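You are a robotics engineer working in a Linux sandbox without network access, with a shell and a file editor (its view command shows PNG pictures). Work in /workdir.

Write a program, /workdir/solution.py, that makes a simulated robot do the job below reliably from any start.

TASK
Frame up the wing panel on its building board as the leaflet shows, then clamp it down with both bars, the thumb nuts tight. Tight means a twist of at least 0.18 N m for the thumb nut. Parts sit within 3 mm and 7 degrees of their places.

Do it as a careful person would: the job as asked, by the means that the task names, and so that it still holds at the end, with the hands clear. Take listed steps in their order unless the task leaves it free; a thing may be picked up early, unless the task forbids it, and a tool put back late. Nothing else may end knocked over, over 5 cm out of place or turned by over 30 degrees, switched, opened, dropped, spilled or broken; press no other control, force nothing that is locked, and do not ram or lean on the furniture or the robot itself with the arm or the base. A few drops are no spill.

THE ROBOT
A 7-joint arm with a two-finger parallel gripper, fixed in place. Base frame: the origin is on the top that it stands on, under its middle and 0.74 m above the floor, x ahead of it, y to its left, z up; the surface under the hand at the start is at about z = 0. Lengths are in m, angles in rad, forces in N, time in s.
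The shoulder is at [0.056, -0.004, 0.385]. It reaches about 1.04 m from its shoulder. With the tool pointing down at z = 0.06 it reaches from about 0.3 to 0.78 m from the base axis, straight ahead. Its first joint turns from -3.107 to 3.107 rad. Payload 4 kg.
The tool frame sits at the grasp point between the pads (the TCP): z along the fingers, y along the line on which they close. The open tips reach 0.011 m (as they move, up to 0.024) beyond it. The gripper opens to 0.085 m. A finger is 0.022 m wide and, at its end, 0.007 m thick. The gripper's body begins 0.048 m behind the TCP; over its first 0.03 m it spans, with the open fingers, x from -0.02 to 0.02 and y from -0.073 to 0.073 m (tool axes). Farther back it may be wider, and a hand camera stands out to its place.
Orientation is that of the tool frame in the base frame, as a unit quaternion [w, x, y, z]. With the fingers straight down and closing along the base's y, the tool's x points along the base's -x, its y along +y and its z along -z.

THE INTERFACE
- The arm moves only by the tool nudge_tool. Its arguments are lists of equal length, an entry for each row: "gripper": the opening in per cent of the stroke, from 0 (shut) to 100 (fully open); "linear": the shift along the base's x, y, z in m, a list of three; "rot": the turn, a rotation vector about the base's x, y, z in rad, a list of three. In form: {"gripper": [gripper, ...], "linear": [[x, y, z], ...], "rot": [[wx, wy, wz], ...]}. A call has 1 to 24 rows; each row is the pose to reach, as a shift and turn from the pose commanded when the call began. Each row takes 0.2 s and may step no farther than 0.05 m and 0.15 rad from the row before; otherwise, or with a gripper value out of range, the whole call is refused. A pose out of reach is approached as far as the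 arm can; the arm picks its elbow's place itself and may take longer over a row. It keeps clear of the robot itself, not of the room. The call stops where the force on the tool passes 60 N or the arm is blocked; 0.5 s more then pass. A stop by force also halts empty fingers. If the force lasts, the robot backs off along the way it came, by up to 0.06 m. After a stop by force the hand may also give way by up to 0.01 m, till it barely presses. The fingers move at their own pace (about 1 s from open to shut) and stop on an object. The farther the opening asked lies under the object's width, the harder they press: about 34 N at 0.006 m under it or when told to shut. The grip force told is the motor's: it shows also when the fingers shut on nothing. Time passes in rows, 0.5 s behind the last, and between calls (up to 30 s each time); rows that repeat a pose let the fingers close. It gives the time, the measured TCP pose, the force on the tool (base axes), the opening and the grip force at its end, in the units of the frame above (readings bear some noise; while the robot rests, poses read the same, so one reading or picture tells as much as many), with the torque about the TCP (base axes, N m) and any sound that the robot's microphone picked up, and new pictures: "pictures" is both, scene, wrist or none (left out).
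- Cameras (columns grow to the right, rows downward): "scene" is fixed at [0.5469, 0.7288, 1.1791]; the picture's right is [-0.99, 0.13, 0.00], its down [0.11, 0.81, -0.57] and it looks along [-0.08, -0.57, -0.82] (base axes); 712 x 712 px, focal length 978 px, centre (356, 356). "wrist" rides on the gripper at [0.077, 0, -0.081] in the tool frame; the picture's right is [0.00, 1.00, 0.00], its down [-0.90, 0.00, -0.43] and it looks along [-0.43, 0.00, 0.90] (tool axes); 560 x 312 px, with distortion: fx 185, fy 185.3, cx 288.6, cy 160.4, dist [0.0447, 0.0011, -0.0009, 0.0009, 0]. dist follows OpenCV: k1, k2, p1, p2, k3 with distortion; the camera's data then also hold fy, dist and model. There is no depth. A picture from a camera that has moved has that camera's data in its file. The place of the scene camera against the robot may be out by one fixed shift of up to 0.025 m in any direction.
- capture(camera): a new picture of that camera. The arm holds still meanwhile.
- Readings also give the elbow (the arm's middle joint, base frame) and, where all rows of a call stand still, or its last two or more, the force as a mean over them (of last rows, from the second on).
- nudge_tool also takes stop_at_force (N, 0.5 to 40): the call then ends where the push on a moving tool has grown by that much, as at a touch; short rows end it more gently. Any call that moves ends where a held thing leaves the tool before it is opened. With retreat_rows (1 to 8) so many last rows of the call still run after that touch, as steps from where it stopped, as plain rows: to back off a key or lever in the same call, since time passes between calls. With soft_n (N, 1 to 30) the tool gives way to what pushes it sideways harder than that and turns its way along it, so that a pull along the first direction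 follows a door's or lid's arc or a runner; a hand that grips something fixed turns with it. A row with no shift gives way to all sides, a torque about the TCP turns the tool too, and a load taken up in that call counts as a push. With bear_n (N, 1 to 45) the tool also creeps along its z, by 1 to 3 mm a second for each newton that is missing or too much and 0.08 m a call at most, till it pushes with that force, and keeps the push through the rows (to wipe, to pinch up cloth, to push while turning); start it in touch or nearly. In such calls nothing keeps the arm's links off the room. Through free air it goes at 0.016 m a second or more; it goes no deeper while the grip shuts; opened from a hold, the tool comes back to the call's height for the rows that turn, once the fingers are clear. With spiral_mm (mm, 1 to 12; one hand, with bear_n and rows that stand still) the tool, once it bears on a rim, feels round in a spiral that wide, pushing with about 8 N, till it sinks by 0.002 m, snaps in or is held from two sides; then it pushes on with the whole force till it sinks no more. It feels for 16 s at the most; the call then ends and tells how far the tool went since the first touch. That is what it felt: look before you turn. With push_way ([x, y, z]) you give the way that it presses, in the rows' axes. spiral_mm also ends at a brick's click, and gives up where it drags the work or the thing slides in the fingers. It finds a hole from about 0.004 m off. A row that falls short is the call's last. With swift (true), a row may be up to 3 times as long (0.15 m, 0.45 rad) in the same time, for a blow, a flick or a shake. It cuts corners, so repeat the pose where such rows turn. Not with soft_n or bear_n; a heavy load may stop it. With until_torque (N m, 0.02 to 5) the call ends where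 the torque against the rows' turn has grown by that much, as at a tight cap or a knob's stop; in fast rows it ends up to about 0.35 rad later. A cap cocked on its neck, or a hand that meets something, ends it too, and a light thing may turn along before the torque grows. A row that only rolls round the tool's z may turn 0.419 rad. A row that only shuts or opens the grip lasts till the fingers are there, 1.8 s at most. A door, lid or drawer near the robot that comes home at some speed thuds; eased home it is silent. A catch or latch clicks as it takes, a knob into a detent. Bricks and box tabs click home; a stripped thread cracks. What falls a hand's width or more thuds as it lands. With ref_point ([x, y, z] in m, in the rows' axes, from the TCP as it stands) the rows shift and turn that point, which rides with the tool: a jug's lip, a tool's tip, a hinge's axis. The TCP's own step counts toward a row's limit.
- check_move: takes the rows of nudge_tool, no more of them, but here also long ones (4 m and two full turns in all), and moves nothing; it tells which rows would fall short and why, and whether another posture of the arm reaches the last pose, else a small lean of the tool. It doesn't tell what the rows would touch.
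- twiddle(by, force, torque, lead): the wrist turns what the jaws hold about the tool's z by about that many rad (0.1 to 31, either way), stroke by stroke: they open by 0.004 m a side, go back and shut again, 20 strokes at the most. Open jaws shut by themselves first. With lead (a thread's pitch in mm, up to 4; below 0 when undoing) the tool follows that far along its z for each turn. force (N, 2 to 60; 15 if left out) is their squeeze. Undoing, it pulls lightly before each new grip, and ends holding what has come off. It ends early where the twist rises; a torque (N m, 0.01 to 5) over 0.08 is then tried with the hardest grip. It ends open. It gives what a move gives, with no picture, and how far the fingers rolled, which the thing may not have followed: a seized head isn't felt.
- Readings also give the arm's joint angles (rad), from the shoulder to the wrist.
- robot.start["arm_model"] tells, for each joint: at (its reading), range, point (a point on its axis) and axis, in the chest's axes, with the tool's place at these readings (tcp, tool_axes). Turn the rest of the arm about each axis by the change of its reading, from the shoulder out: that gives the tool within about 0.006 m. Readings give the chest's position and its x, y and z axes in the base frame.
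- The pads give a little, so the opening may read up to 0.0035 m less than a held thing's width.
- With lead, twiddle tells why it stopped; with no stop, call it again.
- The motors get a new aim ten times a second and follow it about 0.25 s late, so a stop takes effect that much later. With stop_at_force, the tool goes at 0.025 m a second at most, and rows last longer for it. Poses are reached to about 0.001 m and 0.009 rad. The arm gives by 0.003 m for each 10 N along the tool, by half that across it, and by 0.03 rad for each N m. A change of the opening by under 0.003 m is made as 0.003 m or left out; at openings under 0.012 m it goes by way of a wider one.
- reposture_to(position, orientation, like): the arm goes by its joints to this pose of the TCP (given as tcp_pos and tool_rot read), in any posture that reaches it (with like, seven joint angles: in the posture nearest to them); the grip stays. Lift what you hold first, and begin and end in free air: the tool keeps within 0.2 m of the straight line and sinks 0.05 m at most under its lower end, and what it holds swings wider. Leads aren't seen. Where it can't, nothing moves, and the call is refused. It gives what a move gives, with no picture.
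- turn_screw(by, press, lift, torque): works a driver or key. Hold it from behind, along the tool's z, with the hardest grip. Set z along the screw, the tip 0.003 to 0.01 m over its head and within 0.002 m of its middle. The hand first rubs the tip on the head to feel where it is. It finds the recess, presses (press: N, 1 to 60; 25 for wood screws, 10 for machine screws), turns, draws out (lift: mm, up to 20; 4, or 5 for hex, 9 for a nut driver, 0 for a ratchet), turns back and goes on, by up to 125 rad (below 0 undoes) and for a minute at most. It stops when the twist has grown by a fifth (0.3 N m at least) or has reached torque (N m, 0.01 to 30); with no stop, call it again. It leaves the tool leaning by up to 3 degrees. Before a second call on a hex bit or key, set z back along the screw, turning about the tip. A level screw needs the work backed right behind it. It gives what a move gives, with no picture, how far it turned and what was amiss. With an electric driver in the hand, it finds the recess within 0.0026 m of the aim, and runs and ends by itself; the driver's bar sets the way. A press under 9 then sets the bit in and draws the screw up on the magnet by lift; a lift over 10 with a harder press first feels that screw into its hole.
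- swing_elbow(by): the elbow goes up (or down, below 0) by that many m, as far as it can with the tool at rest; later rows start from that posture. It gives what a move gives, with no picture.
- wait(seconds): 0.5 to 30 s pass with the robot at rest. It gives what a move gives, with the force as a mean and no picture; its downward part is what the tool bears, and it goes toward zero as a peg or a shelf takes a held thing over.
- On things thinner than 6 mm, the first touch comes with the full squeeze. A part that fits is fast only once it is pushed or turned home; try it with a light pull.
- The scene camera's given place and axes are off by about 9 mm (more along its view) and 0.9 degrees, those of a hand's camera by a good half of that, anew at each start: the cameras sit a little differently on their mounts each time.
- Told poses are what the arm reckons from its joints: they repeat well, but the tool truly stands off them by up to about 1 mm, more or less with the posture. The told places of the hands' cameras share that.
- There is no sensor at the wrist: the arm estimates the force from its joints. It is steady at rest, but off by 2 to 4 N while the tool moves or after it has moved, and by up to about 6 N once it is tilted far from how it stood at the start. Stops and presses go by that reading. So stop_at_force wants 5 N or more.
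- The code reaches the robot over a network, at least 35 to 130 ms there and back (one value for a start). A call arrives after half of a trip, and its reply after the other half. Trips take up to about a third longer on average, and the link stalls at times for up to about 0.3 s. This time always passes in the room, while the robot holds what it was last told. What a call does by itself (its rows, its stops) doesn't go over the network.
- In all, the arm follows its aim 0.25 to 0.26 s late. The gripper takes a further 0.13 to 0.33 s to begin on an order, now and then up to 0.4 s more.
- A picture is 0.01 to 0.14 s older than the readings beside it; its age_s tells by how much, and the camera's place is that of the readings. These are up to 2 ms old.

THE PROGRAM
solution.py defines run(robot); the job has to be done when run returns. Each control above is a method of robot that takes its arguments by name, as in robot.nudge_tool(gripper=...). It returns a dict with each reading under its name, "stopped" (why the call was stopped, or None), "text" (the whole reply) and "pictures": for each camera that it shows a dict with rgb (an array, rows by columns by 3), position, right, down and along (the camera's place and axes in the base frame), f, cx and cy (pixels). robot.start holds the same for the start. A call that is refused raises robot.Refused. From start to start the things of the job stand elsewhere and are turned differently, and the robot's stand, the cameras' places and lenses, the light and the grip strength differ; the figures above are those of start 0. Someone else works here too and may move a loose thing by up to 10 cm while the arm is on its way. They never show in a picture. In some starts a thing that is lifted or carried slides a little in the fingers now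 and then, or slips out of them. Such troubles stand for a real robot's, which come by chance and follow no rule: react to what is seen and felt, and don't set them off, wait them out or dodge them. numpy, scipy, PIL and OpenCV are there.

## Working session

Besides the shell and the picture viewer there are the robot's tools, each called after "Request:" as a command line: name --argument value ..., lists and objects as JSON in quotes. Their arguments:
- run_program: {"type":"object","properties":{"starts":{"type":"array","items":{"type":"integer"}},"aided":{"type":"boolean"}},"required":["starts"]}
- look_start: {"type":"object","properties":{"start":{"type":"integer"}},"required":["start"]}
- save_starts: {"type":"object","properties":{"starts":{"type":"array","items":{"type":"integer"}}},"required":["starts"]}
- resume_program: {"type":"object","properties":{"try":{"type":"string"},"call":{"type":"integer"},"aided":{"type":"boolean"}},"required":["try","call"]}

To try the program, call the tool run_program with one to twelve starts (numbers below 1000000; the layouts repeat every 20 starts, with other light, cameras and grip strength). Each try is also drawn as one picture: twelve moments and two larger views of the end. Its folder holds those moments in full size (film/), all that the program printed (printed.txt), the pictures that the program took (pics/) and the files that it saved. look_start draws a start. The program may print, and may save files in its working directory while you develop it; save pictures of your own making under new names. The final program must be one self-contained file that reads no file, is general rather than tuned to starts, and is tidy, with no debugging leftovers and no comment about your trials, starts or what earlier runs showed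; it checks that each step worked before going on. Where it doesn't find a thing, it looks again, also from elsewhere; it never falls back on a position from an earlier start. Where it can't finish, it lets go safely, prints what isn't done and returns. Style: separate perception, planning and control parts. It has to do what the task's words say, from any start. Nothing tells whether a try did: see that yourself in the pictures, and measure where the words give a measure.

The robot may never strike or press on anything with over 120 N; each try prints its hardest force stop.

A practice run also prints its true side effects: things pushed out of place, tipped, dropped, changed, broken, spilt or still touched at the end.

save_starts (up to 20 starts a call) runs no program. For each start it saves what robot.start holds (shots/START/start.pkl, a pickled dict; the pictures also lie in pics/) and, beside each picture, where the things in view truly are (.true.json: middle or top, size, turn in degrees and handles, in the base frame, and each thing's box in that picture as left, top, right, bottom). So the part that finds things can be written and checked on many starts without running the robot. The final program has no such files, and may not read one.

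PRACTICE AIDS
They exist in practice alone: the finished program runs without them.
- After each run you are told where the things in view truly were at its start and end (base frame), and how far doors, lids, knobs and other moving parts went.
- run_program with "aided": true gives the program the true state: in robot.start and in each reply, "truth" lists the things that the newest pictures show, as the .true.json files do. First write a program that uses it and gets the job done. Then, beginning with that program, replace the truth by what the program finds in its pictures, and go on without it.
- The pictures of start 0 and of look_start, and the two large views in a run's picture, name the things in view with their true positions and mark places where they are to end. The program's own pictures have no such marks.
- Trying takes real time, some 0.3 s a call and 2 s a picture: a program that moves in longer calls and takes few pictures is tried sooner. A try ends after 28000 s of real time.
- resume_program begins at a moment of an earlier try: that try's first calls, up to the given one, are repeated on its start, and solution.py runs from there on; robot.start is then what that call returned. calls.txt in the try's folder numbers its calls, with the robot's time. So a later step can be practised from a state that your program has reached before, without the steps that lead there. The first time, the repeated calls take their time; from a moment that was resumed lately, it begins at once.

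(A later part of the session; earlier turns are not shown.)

Request:
run_program --starts '[0,1,2,3,4,5,6,7,17]' --aided true

```text
start 0: the program ran to its end; ended at 735 s after 430 calls; force stops 0; side effects: none; picture: runs/028_start0/film.png
truly, at the start (base frame, m): leading edge strip middle [0.496, -0.086, 0.017], turned -135.0 degrees; main spar middle [0.501, -0.114, 0.02], turned -135.0 degrees; rear spar middle [0.517, -0.129, 0.018], turned -135.0 degrees; top stringer middle [0.544, -0.134, 0.016], turned -135.0 degrees; trailing edge strip middle [0.565, -0.155, 0.016], turned -135.0 degrees; root rib middle [0.627, 0.214, 0.018], turned -135.0 degrees; root rib middle [0.589, 0.176, 0.018], turned -135.0 degrees; wing rib middle [0.646, 0.233, 0.018], turned -135.0 degrees; wing rib middle [0.608, 0.195, 0.018], turned -135.0 degrees; wing rib middle [0.57, 0.157, 0.018], turned -135.0 degrees; wing rib middle [0.225, -0.188, 0.018], turned -135.0 degrees; wing rib middle [0.206, -0.207, 0.018], turned -135.0 degrees; wing rib middle [0.187, -0.226, 0.018], turned -135.0 degrees; wing rib middle [0.168, -0.246, 0.018], turned -135.0 degrees; wing rib middle [0.149, -0.265, 0.018], turned -135.0 degrees; wing tip block middle [0.311, -0.3, 0.017], turned -135.0 degrees
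truly, at the end (base frame, m): leading edge strip middle [0.496, -0.086, 0.017], turned -135.0 degrees; main spar middle [0.501, -0.114, 0.02], turned -135.0 degrees; rear spar middle [0.517, -0.129, 0.018], turned -135.0 degrees; top stringer middle [0.544, -0.134, 0.016], turned -135.0 degrees; trailing edge strip middle [0.565, -0.155, 0.016], turned -135.0 degrees; root rib middle [0.627, 0.214, 0.018], turned -135.0 degrees; root rib middle [0.589, 0.176, 0.018], turned -135.0 degrees; wing rib middle [0.646, 0.234, 0.018], turned -135.0 degrees; wing rib middle [0.608, 0.195, 0.018], turned -135.0 degrees; wing rib middle [0.57, 0.158, 0.018], turned -135.0 degrees; wing rib middle [0.225, -0.189, 0.018], turned -135.0 degrees; wing rib middle [0.206, -0.207, 0.018], turned -135.0 degrees; wing rib middle [0.187, -0.226, 0.018], turned -135.0 degrees; wing rib middle [0.168, -0.246, 0.018], turned -135.0 degrees; wing rib middle [0.149, -0.265, 0.018], turned -135.0 degrees; wing tip block middle [0.311, -0.3, 0.017], turned -135.0 degrees

start 1: the program ran to its end; ended at 629 s after 385 calls; force stops 0; side effects: none; picture: runs/028_start1/film.png
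truly, at the start (base frame, m): leading edge strip middle [0.496, -0.086, 0.017], turned -135.0 degrees; main spar middle [0.501, -0.114, 0.02], turned -135.0 degrees; rear spar middle [0.517, -0.129, 0.018], turned -135.0 degrees; top stringer middle [0.544, -0.134, 0.016], turned -135.0 degrees; trailing edge strip middle [0.565, -0.155, 0.016], turned -135.0 degrees; root rib middle [0.627, 0.214, 0.018], turned -135.0 degrees; root rib middle [0.589, 0.176, 0.018], turned -135.0 degrees; wing rib middle [0.646, 0.233, 0.018], turned -135.0 degrees; wing rib middle [0.608, 0.195, 0.018], turned -135.0 degrees; wing rib middle [0.57, 0.157, 0.018], turned -135.0 degrees; wing rib middle [0.225, -0.188, 0.018], turned -135.0 degrees; wing rib middle [0.206, -0.207, 0.018], turned -135.0 degrees; wing rib middle [0.187, -0.226, 0.018], turned -135.0 degrees; wing rib middle [0.168, -0.246, 0.018], turned -135.0 degrees; wing rib middle [0.149, -0.265, 0.018], turned -135.0 degrees; wing tip block middle [0.311, -0.3, 0.017], turned -135.0 degrees
truly, at the end (base frame, m): leading edge strip middle [0.437, 0.262, 0.003], turned 46.0 degrees; main spar middle [0.501, -0.114, 0.02], turned -135.0 degrees; rear spar middle [0.517, -0.129, 0.018], turned -135.0 degrees; top stringer middle [0.544, -0.134, 0.016], turned -135.0 degrees; trailing edge strip middle [0.565, -0.155, 0.016], turned -135.0 degrees; root rib middle [0.627, 0.214, 0.018], turned -135.0 degrees; root rib middle [0.589, 0.176, 0.018], turned -135.0 degrees; wing rib middle [0.646, 0.233, 0.018], turned -135.0 degrees; wing rib middle [0.608, 0.195, 0.018], turned -135.0 degrees; wing rib middle [0.57, 0.157, 0.018], turned -135.0 degrees; wing tip block middle [0.311, -0.3, 0.017], turned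 -135.0 degrees; clamp bar middle [0.701, 0.126, 0.016], turned -45.0 degrees; clamp bar middle [0.737, 0.091, 0.016], turned -45.0 degrees; thumb nut middle [0.414, -0.393, 0.007], turned 140.0 degrees; thumb nut middle [0.375, -0.365, 0.007], turned -12.0 degrees; new drive gear middle [0.723, 0.338, 0.022], turned -135.0 degrees

start 2: the program ran to its end; ended at 684 s after 412 calls; force stops 0; side effects: none; picture: runs/028_start2/film.png
truly, at the start (base frame, m): leading edge strip middle [0.567, -0.016, 0.017], turned -135.0 degrees; main spar middle [0.572, -0.043, 0.02], turned -135.0 degrees; rear spar middle [0.583, -0.064, 0.018], turned -135.0 degrees; top stringer middle [0.614, -0.063, 0.016], turned -135.0 degrees; trailing edge strip middle [0.636, -0.084, 0.016], turned -135.0 degrees; root rib middle [0.698, 0.285, 0.018], turned -135.0 degrees; root rib middle [0.66, 0.247, 0.018], turned -135.0 degrees; wing rib middle [0.717, 0.304, 0.018], turned -135.0 degrees; wing rib middle [0.679, 0.266, 0.018], turned -135.0 degrees; wing rib middle [0.641, 0.228, 0.018], turned -135.0 degrees; wing rib middle [0.296, -0.118, 0.018], turned -135.0 degrees; wing rib middle [0.277, -0.137, 0.018], turned -135.0 degrees; wing rib middle [0.258, -0.156, 0.018], turned -135.0 degrees; wing rib middle [0.238, -0.175, 0.018], turned -135.0 degrees; wing rib middle [0.219, -0.194, 0.018], turned -135.0 degrees; wing tip block middle [0.388, -0.224, 0.017], turned -139.0 degrees
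truly, at the end (base frame, m): leading edge strip middle [0.567, -0.016, 0.017], turned -135.0 degrees; main spar middle [0.572, -0.043, 0.02], turned -135.0 degrees; rear spar middle [0.583, -0.064, 0.018], turned -135.0 degrees; top stringer middle [0.406, 0.237, 0.004], turned 45.0 degrees; trailing edge strip middle [0.636, -0.084, 0.016], turned -135.0 degrees; root rib middle [0.698, 0.285, 0.018], turned -135.0 degrees; root rib middle [0.66, 0.247, 0.018], turned -135.0 degrees; wing rib middle [0.717, 0.304, 0.018], turned -135.0 degrees; wing rib middle [0.679, 0.266, 0.018], turned -135.0 degrees; wing rib middle [0.641, 0.228, 0.018], turned -135.0 degrees; wing rib middle [0.296, -0.118, 0.018], turned -135.0 degrees; wing rib middle [0.277, -0.137, 0.018], turned -135.0 degrees; wing rib middle [0.258, -0.156, 0.018], turned -135.0 degrees; wing rib middle [0.238, -0.175, 0.018], turned -135.0 degrees; wing rib middle [0.219, -0.194, 0.018], turned -135.0 degrees; wing tip block middle [0.388, -0.224, 0.017], turned -139.0 degrees

start 3: the program ran to its end; ended at 747 s after 489 calls; force stops 0; side effects: none; picture: runs/028_start3/film.png
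truly, at the start (base frame, m): leading edge strip middle [0.412, 0.19, 0.017], turned -90.0 degrees; main spar middle [0.435, 0.174, 0.02], turned -90.0 degrees; rear spar middle [0.457, 0.174, 0.018], turned -90.0 degrees; top stringer middle [0.479, 0.19, 0.016], turned -90.0 degrees; trailing edge strip middle [0.509, 0.19, 0.016], turned -90.0 degrees; root rib middle [0.292, 0.495, 0.018], turned -90.0 degrees; root rib middle [0.292, 0.441, 0.018], turned -90.0 degrees; wing rib middle [0.292, 0.522, 0.018], turned -90.0 degrees; wing rib middle [0.292, 0.468, 0.018], turned -90.0 degrees; wing rib middle [0.292, 0.414, 0.018], turned -90.0 degrees; wing rib middle [0.292, -0.074, 0.018], turned -90.0 degrees; wing rib middle [0.292, -0.101, 0.018], turned -90.0 degrees; wing rib middle [0.292, -0.128, 0.018], turned -90.0 degrees; wing rib middle [0.292, -0.155, 0.018], turned -90.0 degrees; wing rib middle [0.292, -0.182, 0.018], turned -90.0 degrees; wing tip block middle [0.431, -0.102, 0.017], turned -90.0 degrees
truly, at the end (base frame, m): leading edge strip middle [0.412, 0.19, 0.017], turned -90.0 degrees; main spar middle [0.435, 0.174, 0.02], turned -90.0 degrees; top stringer middle [0.479, 0.19, 0.016], turned -90.0 degrees; trailing edge strip middle [0.509, 0.19, 0.016], turned -90.0 degrees; root rib middle [0.293, 0.495, 0.018], turned -90.0 degrees; root rib middle [0.292, 0.441, 0.018], turned -90.0 degrees; wing rib middle [0.145, 0.361, 0.009], turned 180.0 degrees; wing rib middle [0.292, 0.468, 0.018], turned -90.0 degrees; wing rib middle [0.292, 0.414, 0.018], turned -90.0 degrees; wing rib middle [0.292, -0.074, 0.018], turned -90.0 degrees; wing rib middle [0.292, -0.101, 0.018], turned -90.0 degrees; wing rib middle [0.292,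 -0.128, 0.018], turned -90.0 degrees; wing rib middle [0.292, -0.155, 0.018], turned -90.0 degrees; wing rib middle [0.292, -0.182, 0.018], turned -90.0 degrees; wing tip block middle [0.431, -0.102, 0.017], turned -90.0 degrees; clamp bar middle [0.412, 0.487, 0.016], turned -4.0 degrees
GAVE UP 0 Trouble('no rear spar was found')

start 4: the program ran to its end; ended at 780 s after 389 calls; force stops 0; side effects: none; picture: runs/028_start4/film.png
truly, at the start (base frame, m): leading edge strip middle [0.492, -0.091, 0.017], turned -135.0 degrees; main spar middle [0.501, -0.114, 0.02], turned -135.0 degrees; rear spar middle [0.517, -0.129, 0.018], turned -135.0 degrees; top stringer middle [0.544, -0.134, 0.016], turned -135.0 degrees; trailing edge strip middle [0.565, -0.155, 0.016], turned -135.0 degrees; root rib middle [0.627, 0.214, 0.018], turned -135.0 degrees; root rib middle [0.589, 0.176, 0.018], turned -135.0 degrees; wing rib middle [0.646, 0.233, 0.018], turned -135.0 degrees; wing rib middle [0.608, 0.195, 0.018], turned -135.0 degrees; wing rib middle [0.57, 0.157, 0.018], turned -135.0 degrees; wing rib middle [0.225, -0.188, 0.018], turned -135.0 degrees; wing rib middle [0.206, -0.207, 0.018], turned -135.0 degrees; wing rib middle [0.187, -0.226, 0.018], turned -135.0 degrees; wing rib middle [0.168, -0.246, 0.018], turned -135.0 degrees; wing rib middle [0.149, -0.265, 0.018], turned -135.0 degrees; wing tip block middle [0.312, -0.3, 0.017], turned -133.0 degrees
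truly, at the end (base frame, m): leading edge strip middle [0.492, -0.091, 0.017], turned -135.0 degrees; main spar middle [0.501, -0.114, 0.02], turned -135.0 degrees; rear spar middle [0.517, -0.129, 0.018], turned -135.0 degrees; top stringer middle [0.544, -0.134, 0.016], turned -135.0 degrees; trailing edge strip middle [0.565, -0.155, 0.016], turned -135.0 degrees; root rib middle [0.627, 0.214, 0.018], turned -135.0 degrees; root rib middle [0.589, 0.176, 0.018], turned -135.0 degrees; wing rib middle [0.646, 0.233, 0.018], turned -135.0 degrees; wing rib middle [0.608, 0.195, 0.018], turned -135.0 degrees; wing rib middle [0.57, 0.157, 0.018], turned -135.0 degrees; wing rib middle [0.225, -0.188, 0.018], turned -135.0 degrees; wing rib middle [0.206, -0.207, 0.018], turned -135.0 degrees; wing rib middle [0.187, -0.226, 0.018], turned -135.0 degrees; wing rib middle [0.168, -0.246, 0.018], turned -135.0 degrees; wing rib middle [0.149, -0.265, 0.018], turned -135.0 degrees; wing tip block middle [0.312, -0.3, 0.017], turned -133.0 degrees

start 5: the program ran to its end; ended at 503 s after 302 calls; force stops 0; side effects: none; picture: runs/028_start5/film.png
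truly, at the start (base frame, m): leading edge strip middle [0.532, -0.051, 0.017], turned -135.0 degrees; main spar middle [0.537, -0.078, 0.02], turned -135.0 degrees; rear spar middle [0.552, -0.094, 0.018], turned -135.0 degrees; top stringer middle [0.579, -0.098, 0.016], turned -135.0 degrees; trailing edge strip middle [0.6, -0.119, 0.016], turned -135.0 degrees; root rib middle [0.663, 0.25, 0.018], turned -135.0 degrees; root rib middle [0.625, 0.211, 0.018], turned -135.0 degrees; wing rib middle [0.682, 0.269, 0.018], turned -135.0 degrees; wing rib middle [0.644, 0.23, 0.018], turned -135.0 degrees; wing rib middle [0.605, 0.192, 0.018], turned -135.0 degrees; wing rib middle [0.26, -0.153, 0.018], turned -135.0 degrees; wing rib middle [0.241, -0.172, 0.018], turned -135.0 degrees; wing rib middle [0.222, -0.191, 0.018], turned -135.0 degrees; wing rib middle [0.203, -0.21, 0.018], turned -135.0 degrees; wing rib middle [0.184, -0.229, 0.018], turned -135.0 degrees; wing tip block middle [0.334, -0.277, 0.017], turned -135.0 degrees
truly, at the end (base frame, m): leading edge strip middle [0.532, -0.051, 0.017], turned -135.0 degrees; main spar middle [0.537, -0.078, 0.02], turned -135.0 degrees; rear spar middle [0.552, -0.094, 0.018], turned -135.0 degrees; top stringer middle [0.579, -0.098, 0.016], turned -135.0 degrees; trailing edge strip middle [0.6, -0.119, 0.016], turned -135.0 degrees; root rib middle [0.663, 0.25, 0.018], turned -135.0 degrees; root rib middle [0.625, 0.211, 0.018], turned -135.0 degrees; wing rib middle [0.683, 0.269, 0.018], turned -135.0 degrees; wing rib middle [0.644, 0.23, 0.018], turned -135.0 degrees; wing rib middle [0.606, 0.192, 0.018], turned -135.0 degrees; wing rib middle [0.26, -0.153, 0.018], turned -135.0 degrees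; wing rib middle [0.241, -0.172, 0.018], turned -135.0 degrees; wing rib middle [0.223, -0.191, 0.018], turned -135.0 degrees; wing rib middle [0.426, 0.246, 0.01], turned 135.0 degrees; wing rib middle [0.184, -0.229, 0.018], turned -135.0 degrees; wing tip block middle [0.334, -0.277, 0.017], turned -135.0 degrees
GAVE UP 1 NoGrasp('the wing rib cannot be taken from where it lies')

start 6: the program ran to its end; ended at 541 s after 313 calls; force stops 0; side effects: none; picture: runs/028_start6/film.png
truly, at the start (base frame, m): leading edge strip middle [0.567, -0.015, 0.017], turned -135.0 degrees; main spar middle [0.572, -0.043, 0.02], turned -135.0 degrees; rear spar middle [0.588, -0.059, 0.018], turned -135.0 degrees; top stringer middle [0.614, -0.063, 0.016], turned -135.0 degrees; trailing edge strip middle [0.636, -0.084, 0.016], turned -135.0 degrees; root rib middle [0.698, 0.285, 0.018], turned -135.0 degrees; root rib middle [0.66, 0.247, 0.018], turned -135.0 degrees; wing rib middle [0.717, 0.304, 0.018], turned -135.0 degrees; wing rib middle [0.679, 0.266, 0.018], turned -135.0 degrees; wing rib middle [0.641, 0.228, 0.018], turned -135.0 degrees; wing rib middle [0.296, -0.117, 0.018], turned -135.0 degrees; wing rib middle [0.277, -0.137, 0.018], turned -135.0 degrees; wing rib middle [0.258, -0.156, 0.018], turned -135.0 degrees; wing rib middle [0.239, -0.175, 0.018], turned -135.0 degrees; wing rib middle [0.219, -0.194, 0.018], turned -135.0 degrees; wing tip block middle [0.382, -0.229, 0.017], turned -135.0 degrees
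truly, at the end (base frame, m): leading edge strip middle [0.567, -0.015, 0.017], turned -135.0 degrees; main spar middle [0.572, -0.043, 0.02], turned -135.0 degrees; rear spar middle [0.588, -0.059, 0.018], turned -135.0 degrees; top stringer middle [0.614, -0.063, 0.016], turned -135.0 degrees; trailing edge strip middle [0.636, -0.084, 0.016], turned -135.0 degrees; root rib middle [0.698, 0.285, 0.018], turned -135.0 degrees; root rib middle [0.66, 0.247, 0.018], turned -135.0 degrees; wing rib middle [0.717, 0.304, 0.018], turned -135.0 degrees; wing rib middle [0.679, 0.266, 0.018], turned -135.0 degrees; wing rib middle [0.641, 0.228, 0.018], turned -135.0 degrees; wing rib middle [0.296, -0.117, 0.018], turned -135.0 degrees; wing rib middle [0.277, -0.137, 0.018], turned -135.0 degrees; wing rib middle [0.258, -0.156, 0.018], turned -135.0 degrees; wing rib middle [0.411, 0.281, 0.01], turned 135.0 degrees; wing rib middle [0.219, -0.194, 0.018], turned -135.0 degrees; wing tip block middle [0.382, -0.229, 0.017], turned -135.0 degrees
GAVE UP 2 NoGrasp('the wing rib cannot be taken from where it lies')

start 7: the program ran to its end; ended at 954 s after 611 calls; force stops 0; side effects: none; picture: runs/028_start7/film.png
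truly, at the start (base frame, m): leading edge strip middle [0.412, 0.19, 0.017], turned -90.0 degrees; main spar middle [0.435, 0.174, 0.02], turned -90.0 degrees; rear spar middle [0.457, 0.174, 0.018], turned -90.0 degrees; top stringer middle [0.479, 0.19, 0.016], turned -90.0 degrees; trailing edge strip middle [0.509, 0.19, 0.016], turned -90.0 degrees; root rib middle [0.292, 0.495, 0.018], turned -90.0 degrees; root rib middle [0.292, 0.441, 0.018], turned -90.0 degrees; wing rib middle [0.292, 0.522, 0.018], turned -90.0 degrees; wing rib middle [0.292, 0.468, 0.018], turned -90.0 degrees; wing rib middle [0.292, 0.414, 0.018], turned -90.0 degrees; wing rib middle [0.292, -0.074, 0.018], turned -90.0 degrees; wing rib middle [0.292, -0.101, 0.018], turned -90.0 degrees; wing rib middle [0.292, -0.128, 0.018], turned -90.0 degrees; wing rib middle [0.292, -0.155, 0.018], turned -90.0 degrees; wing rib middle [0.292, -0.182, 0.018], turned -90.0 degrees; wing tip block middle [0.431, -0.083, 0.017], turned -87.0 degrees
truly, at the end (base frame, m): leading edge strip middle [0.132, 0.43, 0.003], turned -90.0 degrees; main spar middle [0.435, 0.174, 0.02], turned -90.0 degrees; rear spar middle [0.457, 0.174, 0.018], turned -90.0 degrees; top stringer middle [0.479, 0.19, 0.016], turned -90.0 degrees; trailing edge strip middle [0.509, 0.19, 0.016], turned -90.0 degrees; root rib middle [0.292, 0.495, 0.018], turned -90.0 degrees; root rib middle [0.293, 0.441, 0.018], turned -90.0 degrees; wing rib middle [0.292, 0.522, 0.018], turned -90.0 degrees; wing rib middle [0.292, 0.468, 0.018], turned -90.0 degrees; wing rib middle [0.292, 0.414, 0.018], turned -90.0 degrees; wing rib middle [0.292, -0.074, 0.018], turned -90.0 degrees; wing rib middle [0.292,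 -0.101, 0.018], turned -90.0 degrees; wing rib middle [0.292, -0.128, 0.018], turned -90.0 degrees; wing rib middle [0.292, -0.155, 0.018], turned -90.0 degrees; wing rib middle [0.292, -0.182, 0.018], turned -90.0 degrees; wing tip block middle [0.431, -0.083, 0.017], turned -87.0 degrees

start 17: the program ran to its end; ended at 602 s after 375 calls; force stops 0; side effects: none; picture: runs/028_start17/film.png
truly, at the start (base frame, m): leading edge strip middle [0.581, 0.002, 0.017], turned -45.0 degrees; main spar middle [0.609, 0.007, 0.02], turned -45.0 degrees; rear spar middle [0.624, 0.022, 0.018], turned -45.0 degrees; top stringer middle [0.629, 0.049, 0.016], turned -45.0 degrees; trailing edge strip middle [0.65, 0.07, 0.016], turned -45.0 degrees; root rib middle [0.281, 0.133, 0.018], turned -45.0 degrees; root rib middle [0.319, 0.094, 0.018], turned -45.0 degrees; wing rib middle [0.262, 0.152, 0.018], turned -45.0 degrees; wing rib middle [0.3, 0.113, 0.018], turned -45.0 degrees; wing rib middle [0.338, 0.075, 0.018], turned -45.0 degrees; wing rib middle [0.683, -0.27, 0.018], turned -45.0 degrees; wing rib middle [0.702, -0.289, 0.018], turned -45.0 degrees; wing rib middle [0.722, -0.308, 0.018], turned -45.0 degrees; wing rib middle [0.741, -0.327, 0.018], turned -45.0 degrees; wing rib middle [0.76, -0.346, 0.018], turned -45.0 degrees; wing tip block middle [0.795, -0.184, 0.017], turned -45.0 degrees
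truly, at the end (base frame, m): leading edge strip middle [0.581, 0.002, 0.017], turned -45.0 degrees; main spar middle [0.541, -0.252, 0.017], turned -116.0 degrees; rear spar middle [0.624, 0.022, 0.018], turned -45.0 degrees; top stringer middle [0.629, 0.049, 0.016], turned -45.0 degrees; trailing edge strip middle [0.65, 0.07, 0.016], turned -45.0 degrees; wing rib middle [0.431, -0.254, 0.01], turned 48.0 degrees; wing rib middle [0.338, 0.075, 0.018], turned -45.0 degrees; wing rib middle [0.499, -0.388, 0.007], turned 111.0 degrees; wing tip block middle [0.795, -0.184, 0.017], turned -45.0 degrees; clamp bar middle [0.369, 0.207, 0.016], turned 45.0 degrees; clamp bar middle [0.404, 0.242, 0.016], turned 45.0 degrees; thumb nut middle [0.936, -0.138, 0.007], turned 93.0 degrees; thumb nut middle [0.795, -0.435, 0.007], turned -136.0 degrees
GAVE UP 0 Trouble('no main spar was found')
GAVE UP 1 NoGrasp('the wing rib cannot be taken from where it lies')
GAVE UP 2 Trouble('no wing rib was found')
```

```bash
cd /workdir/runs; for s in 0 5; do echo == $s; grep -v "settled\|^  File\|^    \+[a-z~^]\|fit pick\|CLEAR" 028_start$s/log.txt | sed 's/true-est/T-E/; s/call [0-9]*//' | cut -c1-140; done
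```

```text
== 0
found 20 leaflet [274.0 196.0] board [-0.5 -0.0 0.5 0.0 0.0 -0.0]
0 wing rib  t 107.5
   grasp [351.7 30.4 17.8] [-0.0 4.0 21.1 90.1 0.0 -0.0 14.0 0.0]
   touch [-0.1 0.8 0.2] [-1.7 -1.6 -0.9]  
   shut 2.7
   fit locate #32 0.93 196 [438.3 183.1 9.6 -0.0 0.0 86.9] stance 0 T-E [0.1 -0.1 0.4] yaw 0.1 tilt 0.0
   END True
   grasp [438.3 183.1 9.6] [-0.0 4.0 21.1 176.9 -0.0 -0.0 14.0 0.0]
   touch [-0.1 -0.7 -0.4] [-1.0 -2.4 -0.1]  
   shut 2.7
   held #34 [-0.0 -0.0 0.0 0.0 -0.0 -0.0] T-E [-0.2 0.2 0.5] yaw -0.3 tilt 0.0
   touch [0.4 0.1 0.8] [0.7 -1.0 -0.1]  
   fit locate #36 0.86 128 [351.9 30.6 18.1 0.0 -0.0 -0.1] stance 0 T-E [-0.4 0.4 -0.1] yaw 0.1 tilt 0.0
   HOME [0.1 0.2 0.4 0.0 0.0 -0.1]
1 wing rib  t 179.4
   grasp [243.9 30.3 17.6] [-0.0 4.8 21.5 89.8 -2.5 0.0 14.0 0.0]
   touch [0.5 0.4 0.2] [-0.6 0.2 -1.8]  
   shut 2.7
   fit locate #40 0.96 214 [440.6 178.5 1.9 74.9 65.5 -74.9] stance 3 T-E [-0.0 -0.4 0.1] yaw 57.3 tilt 90.0
   grasp [440.6 178.5 1.9] [-21.5 -23.6 -0.0 -7.7 0.0 0.0 30.0 20.0]
   touch [-0.1 0.3 0.1] [0.6 -0.3 -2.4]  
   shut 18.7
   touch [0.3 -0.2 10.7] [-2.0 0.2 1.4] stop 
   WAY prop
   fit locate #44 0.13 25 [-186.2 -117.9 24.8 164.4 6.7 64.2] stance 2 T-E [25.7 -6.7 -16.8] yaw 82.8 tilt 92.0
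   fit locate #50 0.88 123 [-160.0 -123.6 8.2 119.7 25.1 -121.8] stance 3 T-E [-0.4 -1.0 -0.2] yaw -17.0 tilt 92.0
   SEARCH [-160.0 -123.6 8.2 119.7 25.1 -121.8]
   grasp [-160.0 -123.6 8.2] [-0.1 -34.0 18.9 105.6 13.0 -21.2 29.4 368.0]
   touch [0.2 0.5 0.6] [0.1 0.9 -0.2]  
   shut 5.5
   DROPPED the fingers did not shut on the part 
   WAY stand_up
   fit locate #54 0.91 170 [-160.2 -123.7 8.0 120.0 24.8 -122.2] stance 3 T-E [-0.2 -0.9 -0.0] yaw -17.1 tilt 92.0
   grasp [-160.2 -123.7 8.0] [-0.1 -34.0 18.9 105.2 12.9 -21.2 25.4 368.0]
   touch [-1.0 -0.4 0.2] [0.5 1.7 -0.4]  
   shut 2.7
   ! nudge_tool stopped in row 10: the held thing left the tool; the commanded pose is now the measured one 
   DROPPED the part slipped out of the fingers 
   WAY stand_up
   shut 0.0
   fit locate #58 0.06 10 [438.6 181.8 75.5 0.0 0.0 96.3] stance 0 T-E [-83.5 -38.4 -60.5] yaw 5.7 tilt 0.0
   fit locate #64 0.93 137 [355.6 143.2 14.3 -0.0 0.0 101.6] stance 0 T-E [-0.6 0.2 0.7] yaw 0.4 tilt 0.0
   SEARCH [355.6 143.2 14.3 -0.0 0.0 101.6]
   END True
   grasp [355.6 143.2 14.3] [-0.0 4.8 21.5 -168.4 0.5 -2.4 14.0 0.0]
   touch [-0.5 -0.2 -0.0] [0.2 -1.3 -0.6]  
   shut 2.7
   held #66 [0.0 0.4 -0.0 -0.0 -0.0 -0.0] T-E [-1.0 0.4 -0.0] yaw 0.0 tilt 0.0
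   touch [0.3 0.3 0.8] [0.3 -0.3 1.1]  
   fit locate #68 0.86 128 [244.1 30.8 17.6 -0.0 0.0 -0.3] stance 0 T-E [-0.1 0.2 0.4] yaw 0.3 tilt 0.0
   HOME [0.1 0.4 -0.1 0.0 -0.0 -0.2]
2 wing rib  t 365.7
   grasp [-352.7 30.3 17.1] [-0.0 4.0 21.1 89.9 0.0 0.0 14.0 0.0]
   touch [-0.5 -0.4 -0.4] [0.0 0.2 -0.9]  
   shut 3.2
   ! reposture_to None 
   fit locate #72 0.95 205 [438.5 183.1 2.3 71.6 -67.8 71.6] stance 1 T-E [-0.1 -0.1 -0.3] yaw -86.4 tilt 90.0
   grasp [438.5 183.1 2.3] [21.5 -23.6 -0.0 3.2 -0.0 0.0 30.0 20.0]
   touch [0.5 0.1 0.4] [0.8 -1.6 -1.5]  
   shut 18.7
   ! nudge_tool stopped in row 3: the held thing left the tool; the commanded pose is now the measured one 
   DROPPED the part slipped out of the fingers 
   WAY prop
   shut 0.0
   fit locate #76 0.30 54 [429.3 180.6 19.7 21.1 -21.8 88.8] stance 0 T-E [-2.9 3.1 -17.7] yaw -14.8 tilt 90.0
   fit locate #82 0.96 142 [426.6 183.2 1.9 70.0 -68.8 70.0] stance 1 T-E [-0.1 0.5 0.1] yaw 83.7 tilt 90.0
   SEARCH [426.6 183.2 1.9 70.0 -68.8 70.0]
   grasp [426.6 183.2 1.9] [21.5 -23.6 -0.0 1.0 0.0 0.0 30.0 20.0]
   touch [0.1 0.3 0.0] [0.4 -0.8 -3.5]  
   shut 18.7
   touch [-0.2 0.1 8.5] [0.8 -0.5 -0.3] stop 
   WAY prop
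   fit locate #86 0.89 176 [-190.5 -116.7 8.3 -123.6 9.5 -123.6] stance 1 T-E [-0.4 -0.1 0.7] yaw 0.4 tilt 90.0
   grasp [-190.5 -116.7 8.3] [0.0 -20.0 19.3 90.6 7.9 21.0 25.8 369.0]
   touch [0.5 -0.1 0.0] [-0.2 -1.8 -0.1]  
   shut 3.2
   touch [-0.3 -0.1 3.4] [-0.5 -0.9 -1.6] stop 
   shut 2.7
   WAY stand_up
   fit locate #90 0.94 194 [439.8 178.6 9.5 0.0 0.0 89.6] stance 0 T-E [0.0 0.2 0.5] yaw 0.4 tilt 0.0
   END True
   grasp [439.8 178.6 9.5] [0.0 4.0 21.1 -0.4 -0.0 0.0 14.0 0.0]
   touch [0.6 -0.5 -0.6] [0.4 -1.9 -2.5]  
   shut 2.7
   held #92 [-0.1 -0.3 -0.0 0.0 0.0 -0.0] T-E [-1.1 -0.5 0.4] yaw 0.3 tilt 0.0
   touch [0.2 -0.6 0.9] [0.3 -2.8 0.8]  
   fit locate #94 0.90 131 [-352.6 29.4 17.3 -0.0 0.0 -0.1] stance 0 T-E [-0.2 0.2 0.7] yaw 0.1 tilt 0.0
   HOME [0.1 -0.9 0.2 -0.0 0.0 -0.0]
3 wing rib  t 548.5
   grasp [-244.3 30.2 17.3] [-0.0 4.0 21.1 89.9 -0.0 -0.0 14.0 0.0]
   touch [0.0 -0.1 -0.0] [0.1 -0.3 -2.4]  
   shut 2.7
   fit locate #98 0.95 212 [438.6 198.4 2.2 -67.2 -70.6 -67.2] stance 1 T-E [-0.1 0.2 -0.2] yaw -72.3 tilt 90.0
   grasp [438.6 198.4 2.2] [21.5 -23.6 0.0 2.8 -0.0 -0.0 30.0 20.0]
   touch [-0.2 -0.8 -0.4] [1.1 -1.8 0.3]  
   shut 18.7
   ! nudge_tool stopped in row 7: the held thing left the tool; the commanded pose is now the measured one 
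   DROPPED the part slipped out of the fingers 
   WAY prop
   shut 0.0
   fit locate #102 0.04 7 [400.4 187.3 77.2 -51.2 -79.7 -53.8] stance 1 T-E [-12.2 17.6 -72.2] yaw -20.1 tilt 89.0
   fit locate #108 0.95 140 [388.4 204.7 5.1 81.5 62.5 -85.1] stance 3 T-E [-0.2 0.3 -0.1] yaw 18.5 tilt 89.0
   SEARCH [388.4 204.7 5.1 81.5 62.5 -85.1]
   grasp [388.4 204.7 5.1] [-21.5 -23.6 -0.0 -18.5 1.1 3.3 30.0 20.0]
   touch [0.5 -0.3 0.4] [0.9 -0.8 0.2]  
   shut 18.7
   touch [-0.7 0.4 7.9] [1.3 -2.1 0.3] stop 
   WAY prop
   fit locate #112 0.87 172 [-190.5 -120.6 8.5 -123.8 -10.6 124.0] stance 3 T-E [-0.4 -0.5 -0.5] yaw -1.7 tilt 90.0
   grasp [-190.5 -120.6 8.5] [0.0 -26.0 18.9 90.0 8.3 -23.8 25.6 360.0]
   touch [0.0 -0.9 0.6] [-1.8 1.9 -0.7]  
   shut 3.2
   touch [0.6 0.0 4.5] [-0.6 0.2 -1.5] stop 
   shut 2.7
   WAY stand_up
   fit locate #116 0.93 194 [439.7 179.4 9.6 0.0 0.0 90.2] stance 0 T-E [-0.6 0.0 0.4] yaw -0.2 tilt 0.0
   END True
   grasp [439.7 179.4 9.6] [0.0 4.0 21.1 0.2 -0.0 0.0 14.0 0.0]
   touch [0.1 -0.2 0.1] [0.7 -0.8 -0.5]  
   shut 2.7
   held #118 [-0.2 -0.4 -0.0 0.0 -0.0 -0.0] T-E [-0.7 -0.3 0.5] yaw 0.2 tilt 0.0
   touch [-0.1 -0.3 0.9] [1.7 -2.4 -1.1]  
   fit locate #120 0.89 132 [-244.7 29.8 17.4 -0.0 -0.0 -0.1] stance 0 T-E [-0.7 -0.3 0.6] yaw 0.1 tilt 0.0
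   HOME [-0.3 -0.4 0.1 -0.0 -0.0 -0.1]
== 5
found 20 leaflet [288.0 226.0] board [0.4 0.2 0.7 0.0 0.0 -0.0]
0 wing rib  t 109.4
   grasp [-352.4 30.1 17.5] [-0.0 4.0 21.1 89.9 0.0 -0.0 14.0 0.0]
   touch [-0.2 -0.1 -0.0] [3.0 -0.1 1.4]  
   shut 2.7
   fit locate #32 0.92 199 [-155.0 -131.1 9.5 -0.0 -0.0 89.1] stance 0 T-E [0.1 -0.6 0.5] yaw -0.1 tilt 0.0
   END True
   grasp [-155.0 -131.1 9.5] [-0.0 4.0 21.1 179.1 -0.0 -0.0 14.0 0.0]
   touch [0.9 0.3 0.0] [2.6 -0.1 0.6]  
   shut 2.7
   held #34 [-0.1 -0.7 0.0 0.0 0.0 0.0] T-E [1.0 0.4 -0.0] yaw 0.0 tilt 0.0
   touch [-0.0 0.2 0.6] [2.7 0.4 3.2]  
   fit locate #36 0.90 133 [-352.4 30.8 17.9 -0.0 0.0 -0.1] stance 0 T-E [-0.4 0.1 0.1] yaw 0.1 tilt 0.0
   HOME [0.0 0.7 0.4 -0.0 0.0 0.0]
1 wing rib  t 173.7
   grasp [324.8 30.4 18.0] [-0.0 4.0 21.1 89.9 -0.0 0.0 14.0 0.0]
   touch [0.1 -0.4 -0.5] [2.1 0.8 2.0]  
   shut 2.7
   fit locate #40 0.97 216 [-154.3 -139.3 2.1 58.5 -75.5 58.5] stance 1 T-E [0.2 -0.2 -0.1] yaw -19.5 tilt 90.0
   grasp [-154.3 -139.3 2.1] [21.5 -23.6 0.0 165.6 0.0 0.0 30.0 20.0]
   touch [-0.1 -0.4 -0.7] [3.3 2.5 2.2]  
   shut 18.7
   ! nudge_tool stopped in row 3: the held thing left the tool; the commanded pose is now the measured one 
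   DROPPED the part slipped out of the fingers 
   WAY prop
   shut 0.0
   fit locate #44 0.96 213 [-161.7 -135.8 1.9 59.0 -75.3 59.0] stance 1 T-E [-0.2 -0.1 0.1] yaw 46.6 tilt 90.0
   grasp [-161.7 -135.8 1.9] [21.5 -23.6 0.0 166.1 0.0 -0.0 30.0 20.0]
   touch [-0.1 0.0 0.0] [3.0 0.7 0.9]  
   shut 18.7
   touch [0.7 0.1 8.3] [3.6 0.9 1.8] stop 
   WAY prop
   fit locate #48 0.91 178 [-191.1 -124.8 8.1 -125.1 11.1 -125.5] stance 1 T-E [0.2 -0.5 -0.1] yaw 3.3 tilt 90.0
   grasp [-191.1 -124.8 8.1] [0.0 -20.0 19.3 87.9 7.7 20.6 22.8 369.0]
   touch [0.6 -0.5 1.4] [1.8 -1.2 5.9]  
   shut 3.1
   touch [-0.1 0.5 3.3] [2.5 0.4 1.5] stop 
   shut 2.7
   WAY stand_up
   fit locate #52 0.95 209 [-155.3 -134.3 9.6 -0.0 -0.0 -89.9] stance 0 T-E [0.5 -0.2 0.4] yaw -0.1 tilt 0.0
   END True
 GAVEUP NoGrasp('the wing rib cannot be taken from where it lies')
2 wing rib  t 293.4
   grasp [-244.3 30.3 17.5] [-0.0 4.0 21.1 89.9 0.0 -0.0 14.0 0.0]
   touch [-0.4 -1.0 0.2] [0.6 0.7 1.3]  
   shut 2.7
   fit locate #56 0.93 205 [476.0 104.5 9.9 -0.0 0.0 -90.3] stance 0 T-E [1.3 -0.0 0.1] yaw 0.3 tilt 0.0
   END True
   grasp [476.0 104.5 9.9] [-0.0 4.0 21.1 -0.3 -0.0 0.0 14.0 0.0]
   touch [0.1 0.1 0.3] [1.9 1.1 1.3]  
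   shut 2.7
   held #58 [0.1 -0.2 -0.0 -0.0 -0.0 -0.0] T-E [0.3 -0.3 -0.3] yaw 0.0 tilt 0.0
   touch [-0.0 0.1 1.1] [2.4 0.4 4.8]  
   fit locate #60 0.90 133 [-244.6 30.5 18.1 0.0 -0.0 -0.1] stance 0 T-E [0.6 0.5 -0.1] yaw 0.1 tilt 0.0
   HOME [-0.2 0.1 0.5 -0.0 0.0 0.0]
3 wing rib  t 354.9
   grasp [297.6 30.2 17.9] [-0.0 4.8 21.5 89.8 -2.5 0.0 14.0 0.0]
   touch [0.2 0.4 0.1] [2.1 1.4 2.0]  
   shut 2.7
   fit locate #64 0.97 216 [472.9 99.3 2.0 71.2 -68.0 71.2] stance 1 T-E [0.2 -0.4 0.0] yaw -85.8 tilt 90.0
   grasp [472.9 99.3 2.0] [21.5 -23.6 -0.0 2.7 0.0 0.0 30.0 20.0]
   touch [0.3 -0.3 -0.3] [1.4 0.9 -0.3]  
   shut 18.7
   touch [-0.4 -0.5 8.5] [3.7 0.7 3.9] stop 
   WAY prop
   fit locate #68 0.88 183 [-50.7 -115.7 8.8 -123.8 8.8 -123.8] stance 1 T-E [-0.1 -1.2 0.2] yaw 0.4 tilt 90.0
   grasp [-50.7 -115.7 8.8] [0.0 -17.6 21.1 92.9 -5.4 20.6 22.8 363.0]
   touch [0.0 0.0 -0.5] [2.4 0.7 1.5]  
   shut 17.9
   DROPPED the fingers did not shut on the part 
   WAY stand_up
   fit locate #72 0.92 173 [-51.0 -115.2 8.5 -123.8 8.2 -123.9] stance 1 T-E [0.2 -1.6 0.5] yaw 0.8 tilt 90.0
   grasp [-51.0 -115.2 8.5] [0.0 -17.6 21.1 93.1 -5.9 20.5 22.8 363.0]
   touch [-0.4 -0.2 0.2] [1.4 -1.1 -1.8]  
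   shut 3.1
   touch [0.1 0.2 2.2] [1.6 1.3 6.7]  
   shut 2.7
   WAY stand_up
   fit locate #76 0.91 203 [475.9 110.3 9.7 0.0 0.0 90.1] stance 0 T-E [0.8 0.6 0.3] yaw -0.1 tilt 0.0
   END True
   grasp [475.9 110.3 9.7] [-0.0 4.8 21.5 -179.9 0.0 -2.5 14.0 0.0]
   touch [0.4 0.2 -0.2] [2.4 3.2 1.7]  
   shut 2.7
   held #78 [-0.1 0.7 0.0 0.0 0.0 0.0] T-E [0.2 0.9 -0.2] yaw 0.1 tilt 1.0
   touch [0.3 0.5 1.0] [2.4 -1.8 5.0]  
   fit locate #80 0.86 128 [297.8 30.3 18.5 -0.0 0.0 -0.1] stance 0 T-E [-0.1 0.7 -0.5] yaw 0.1 tilt 0.0
   HOME [0.2 0.1 0.6 0.0 0.0 0.1]
```

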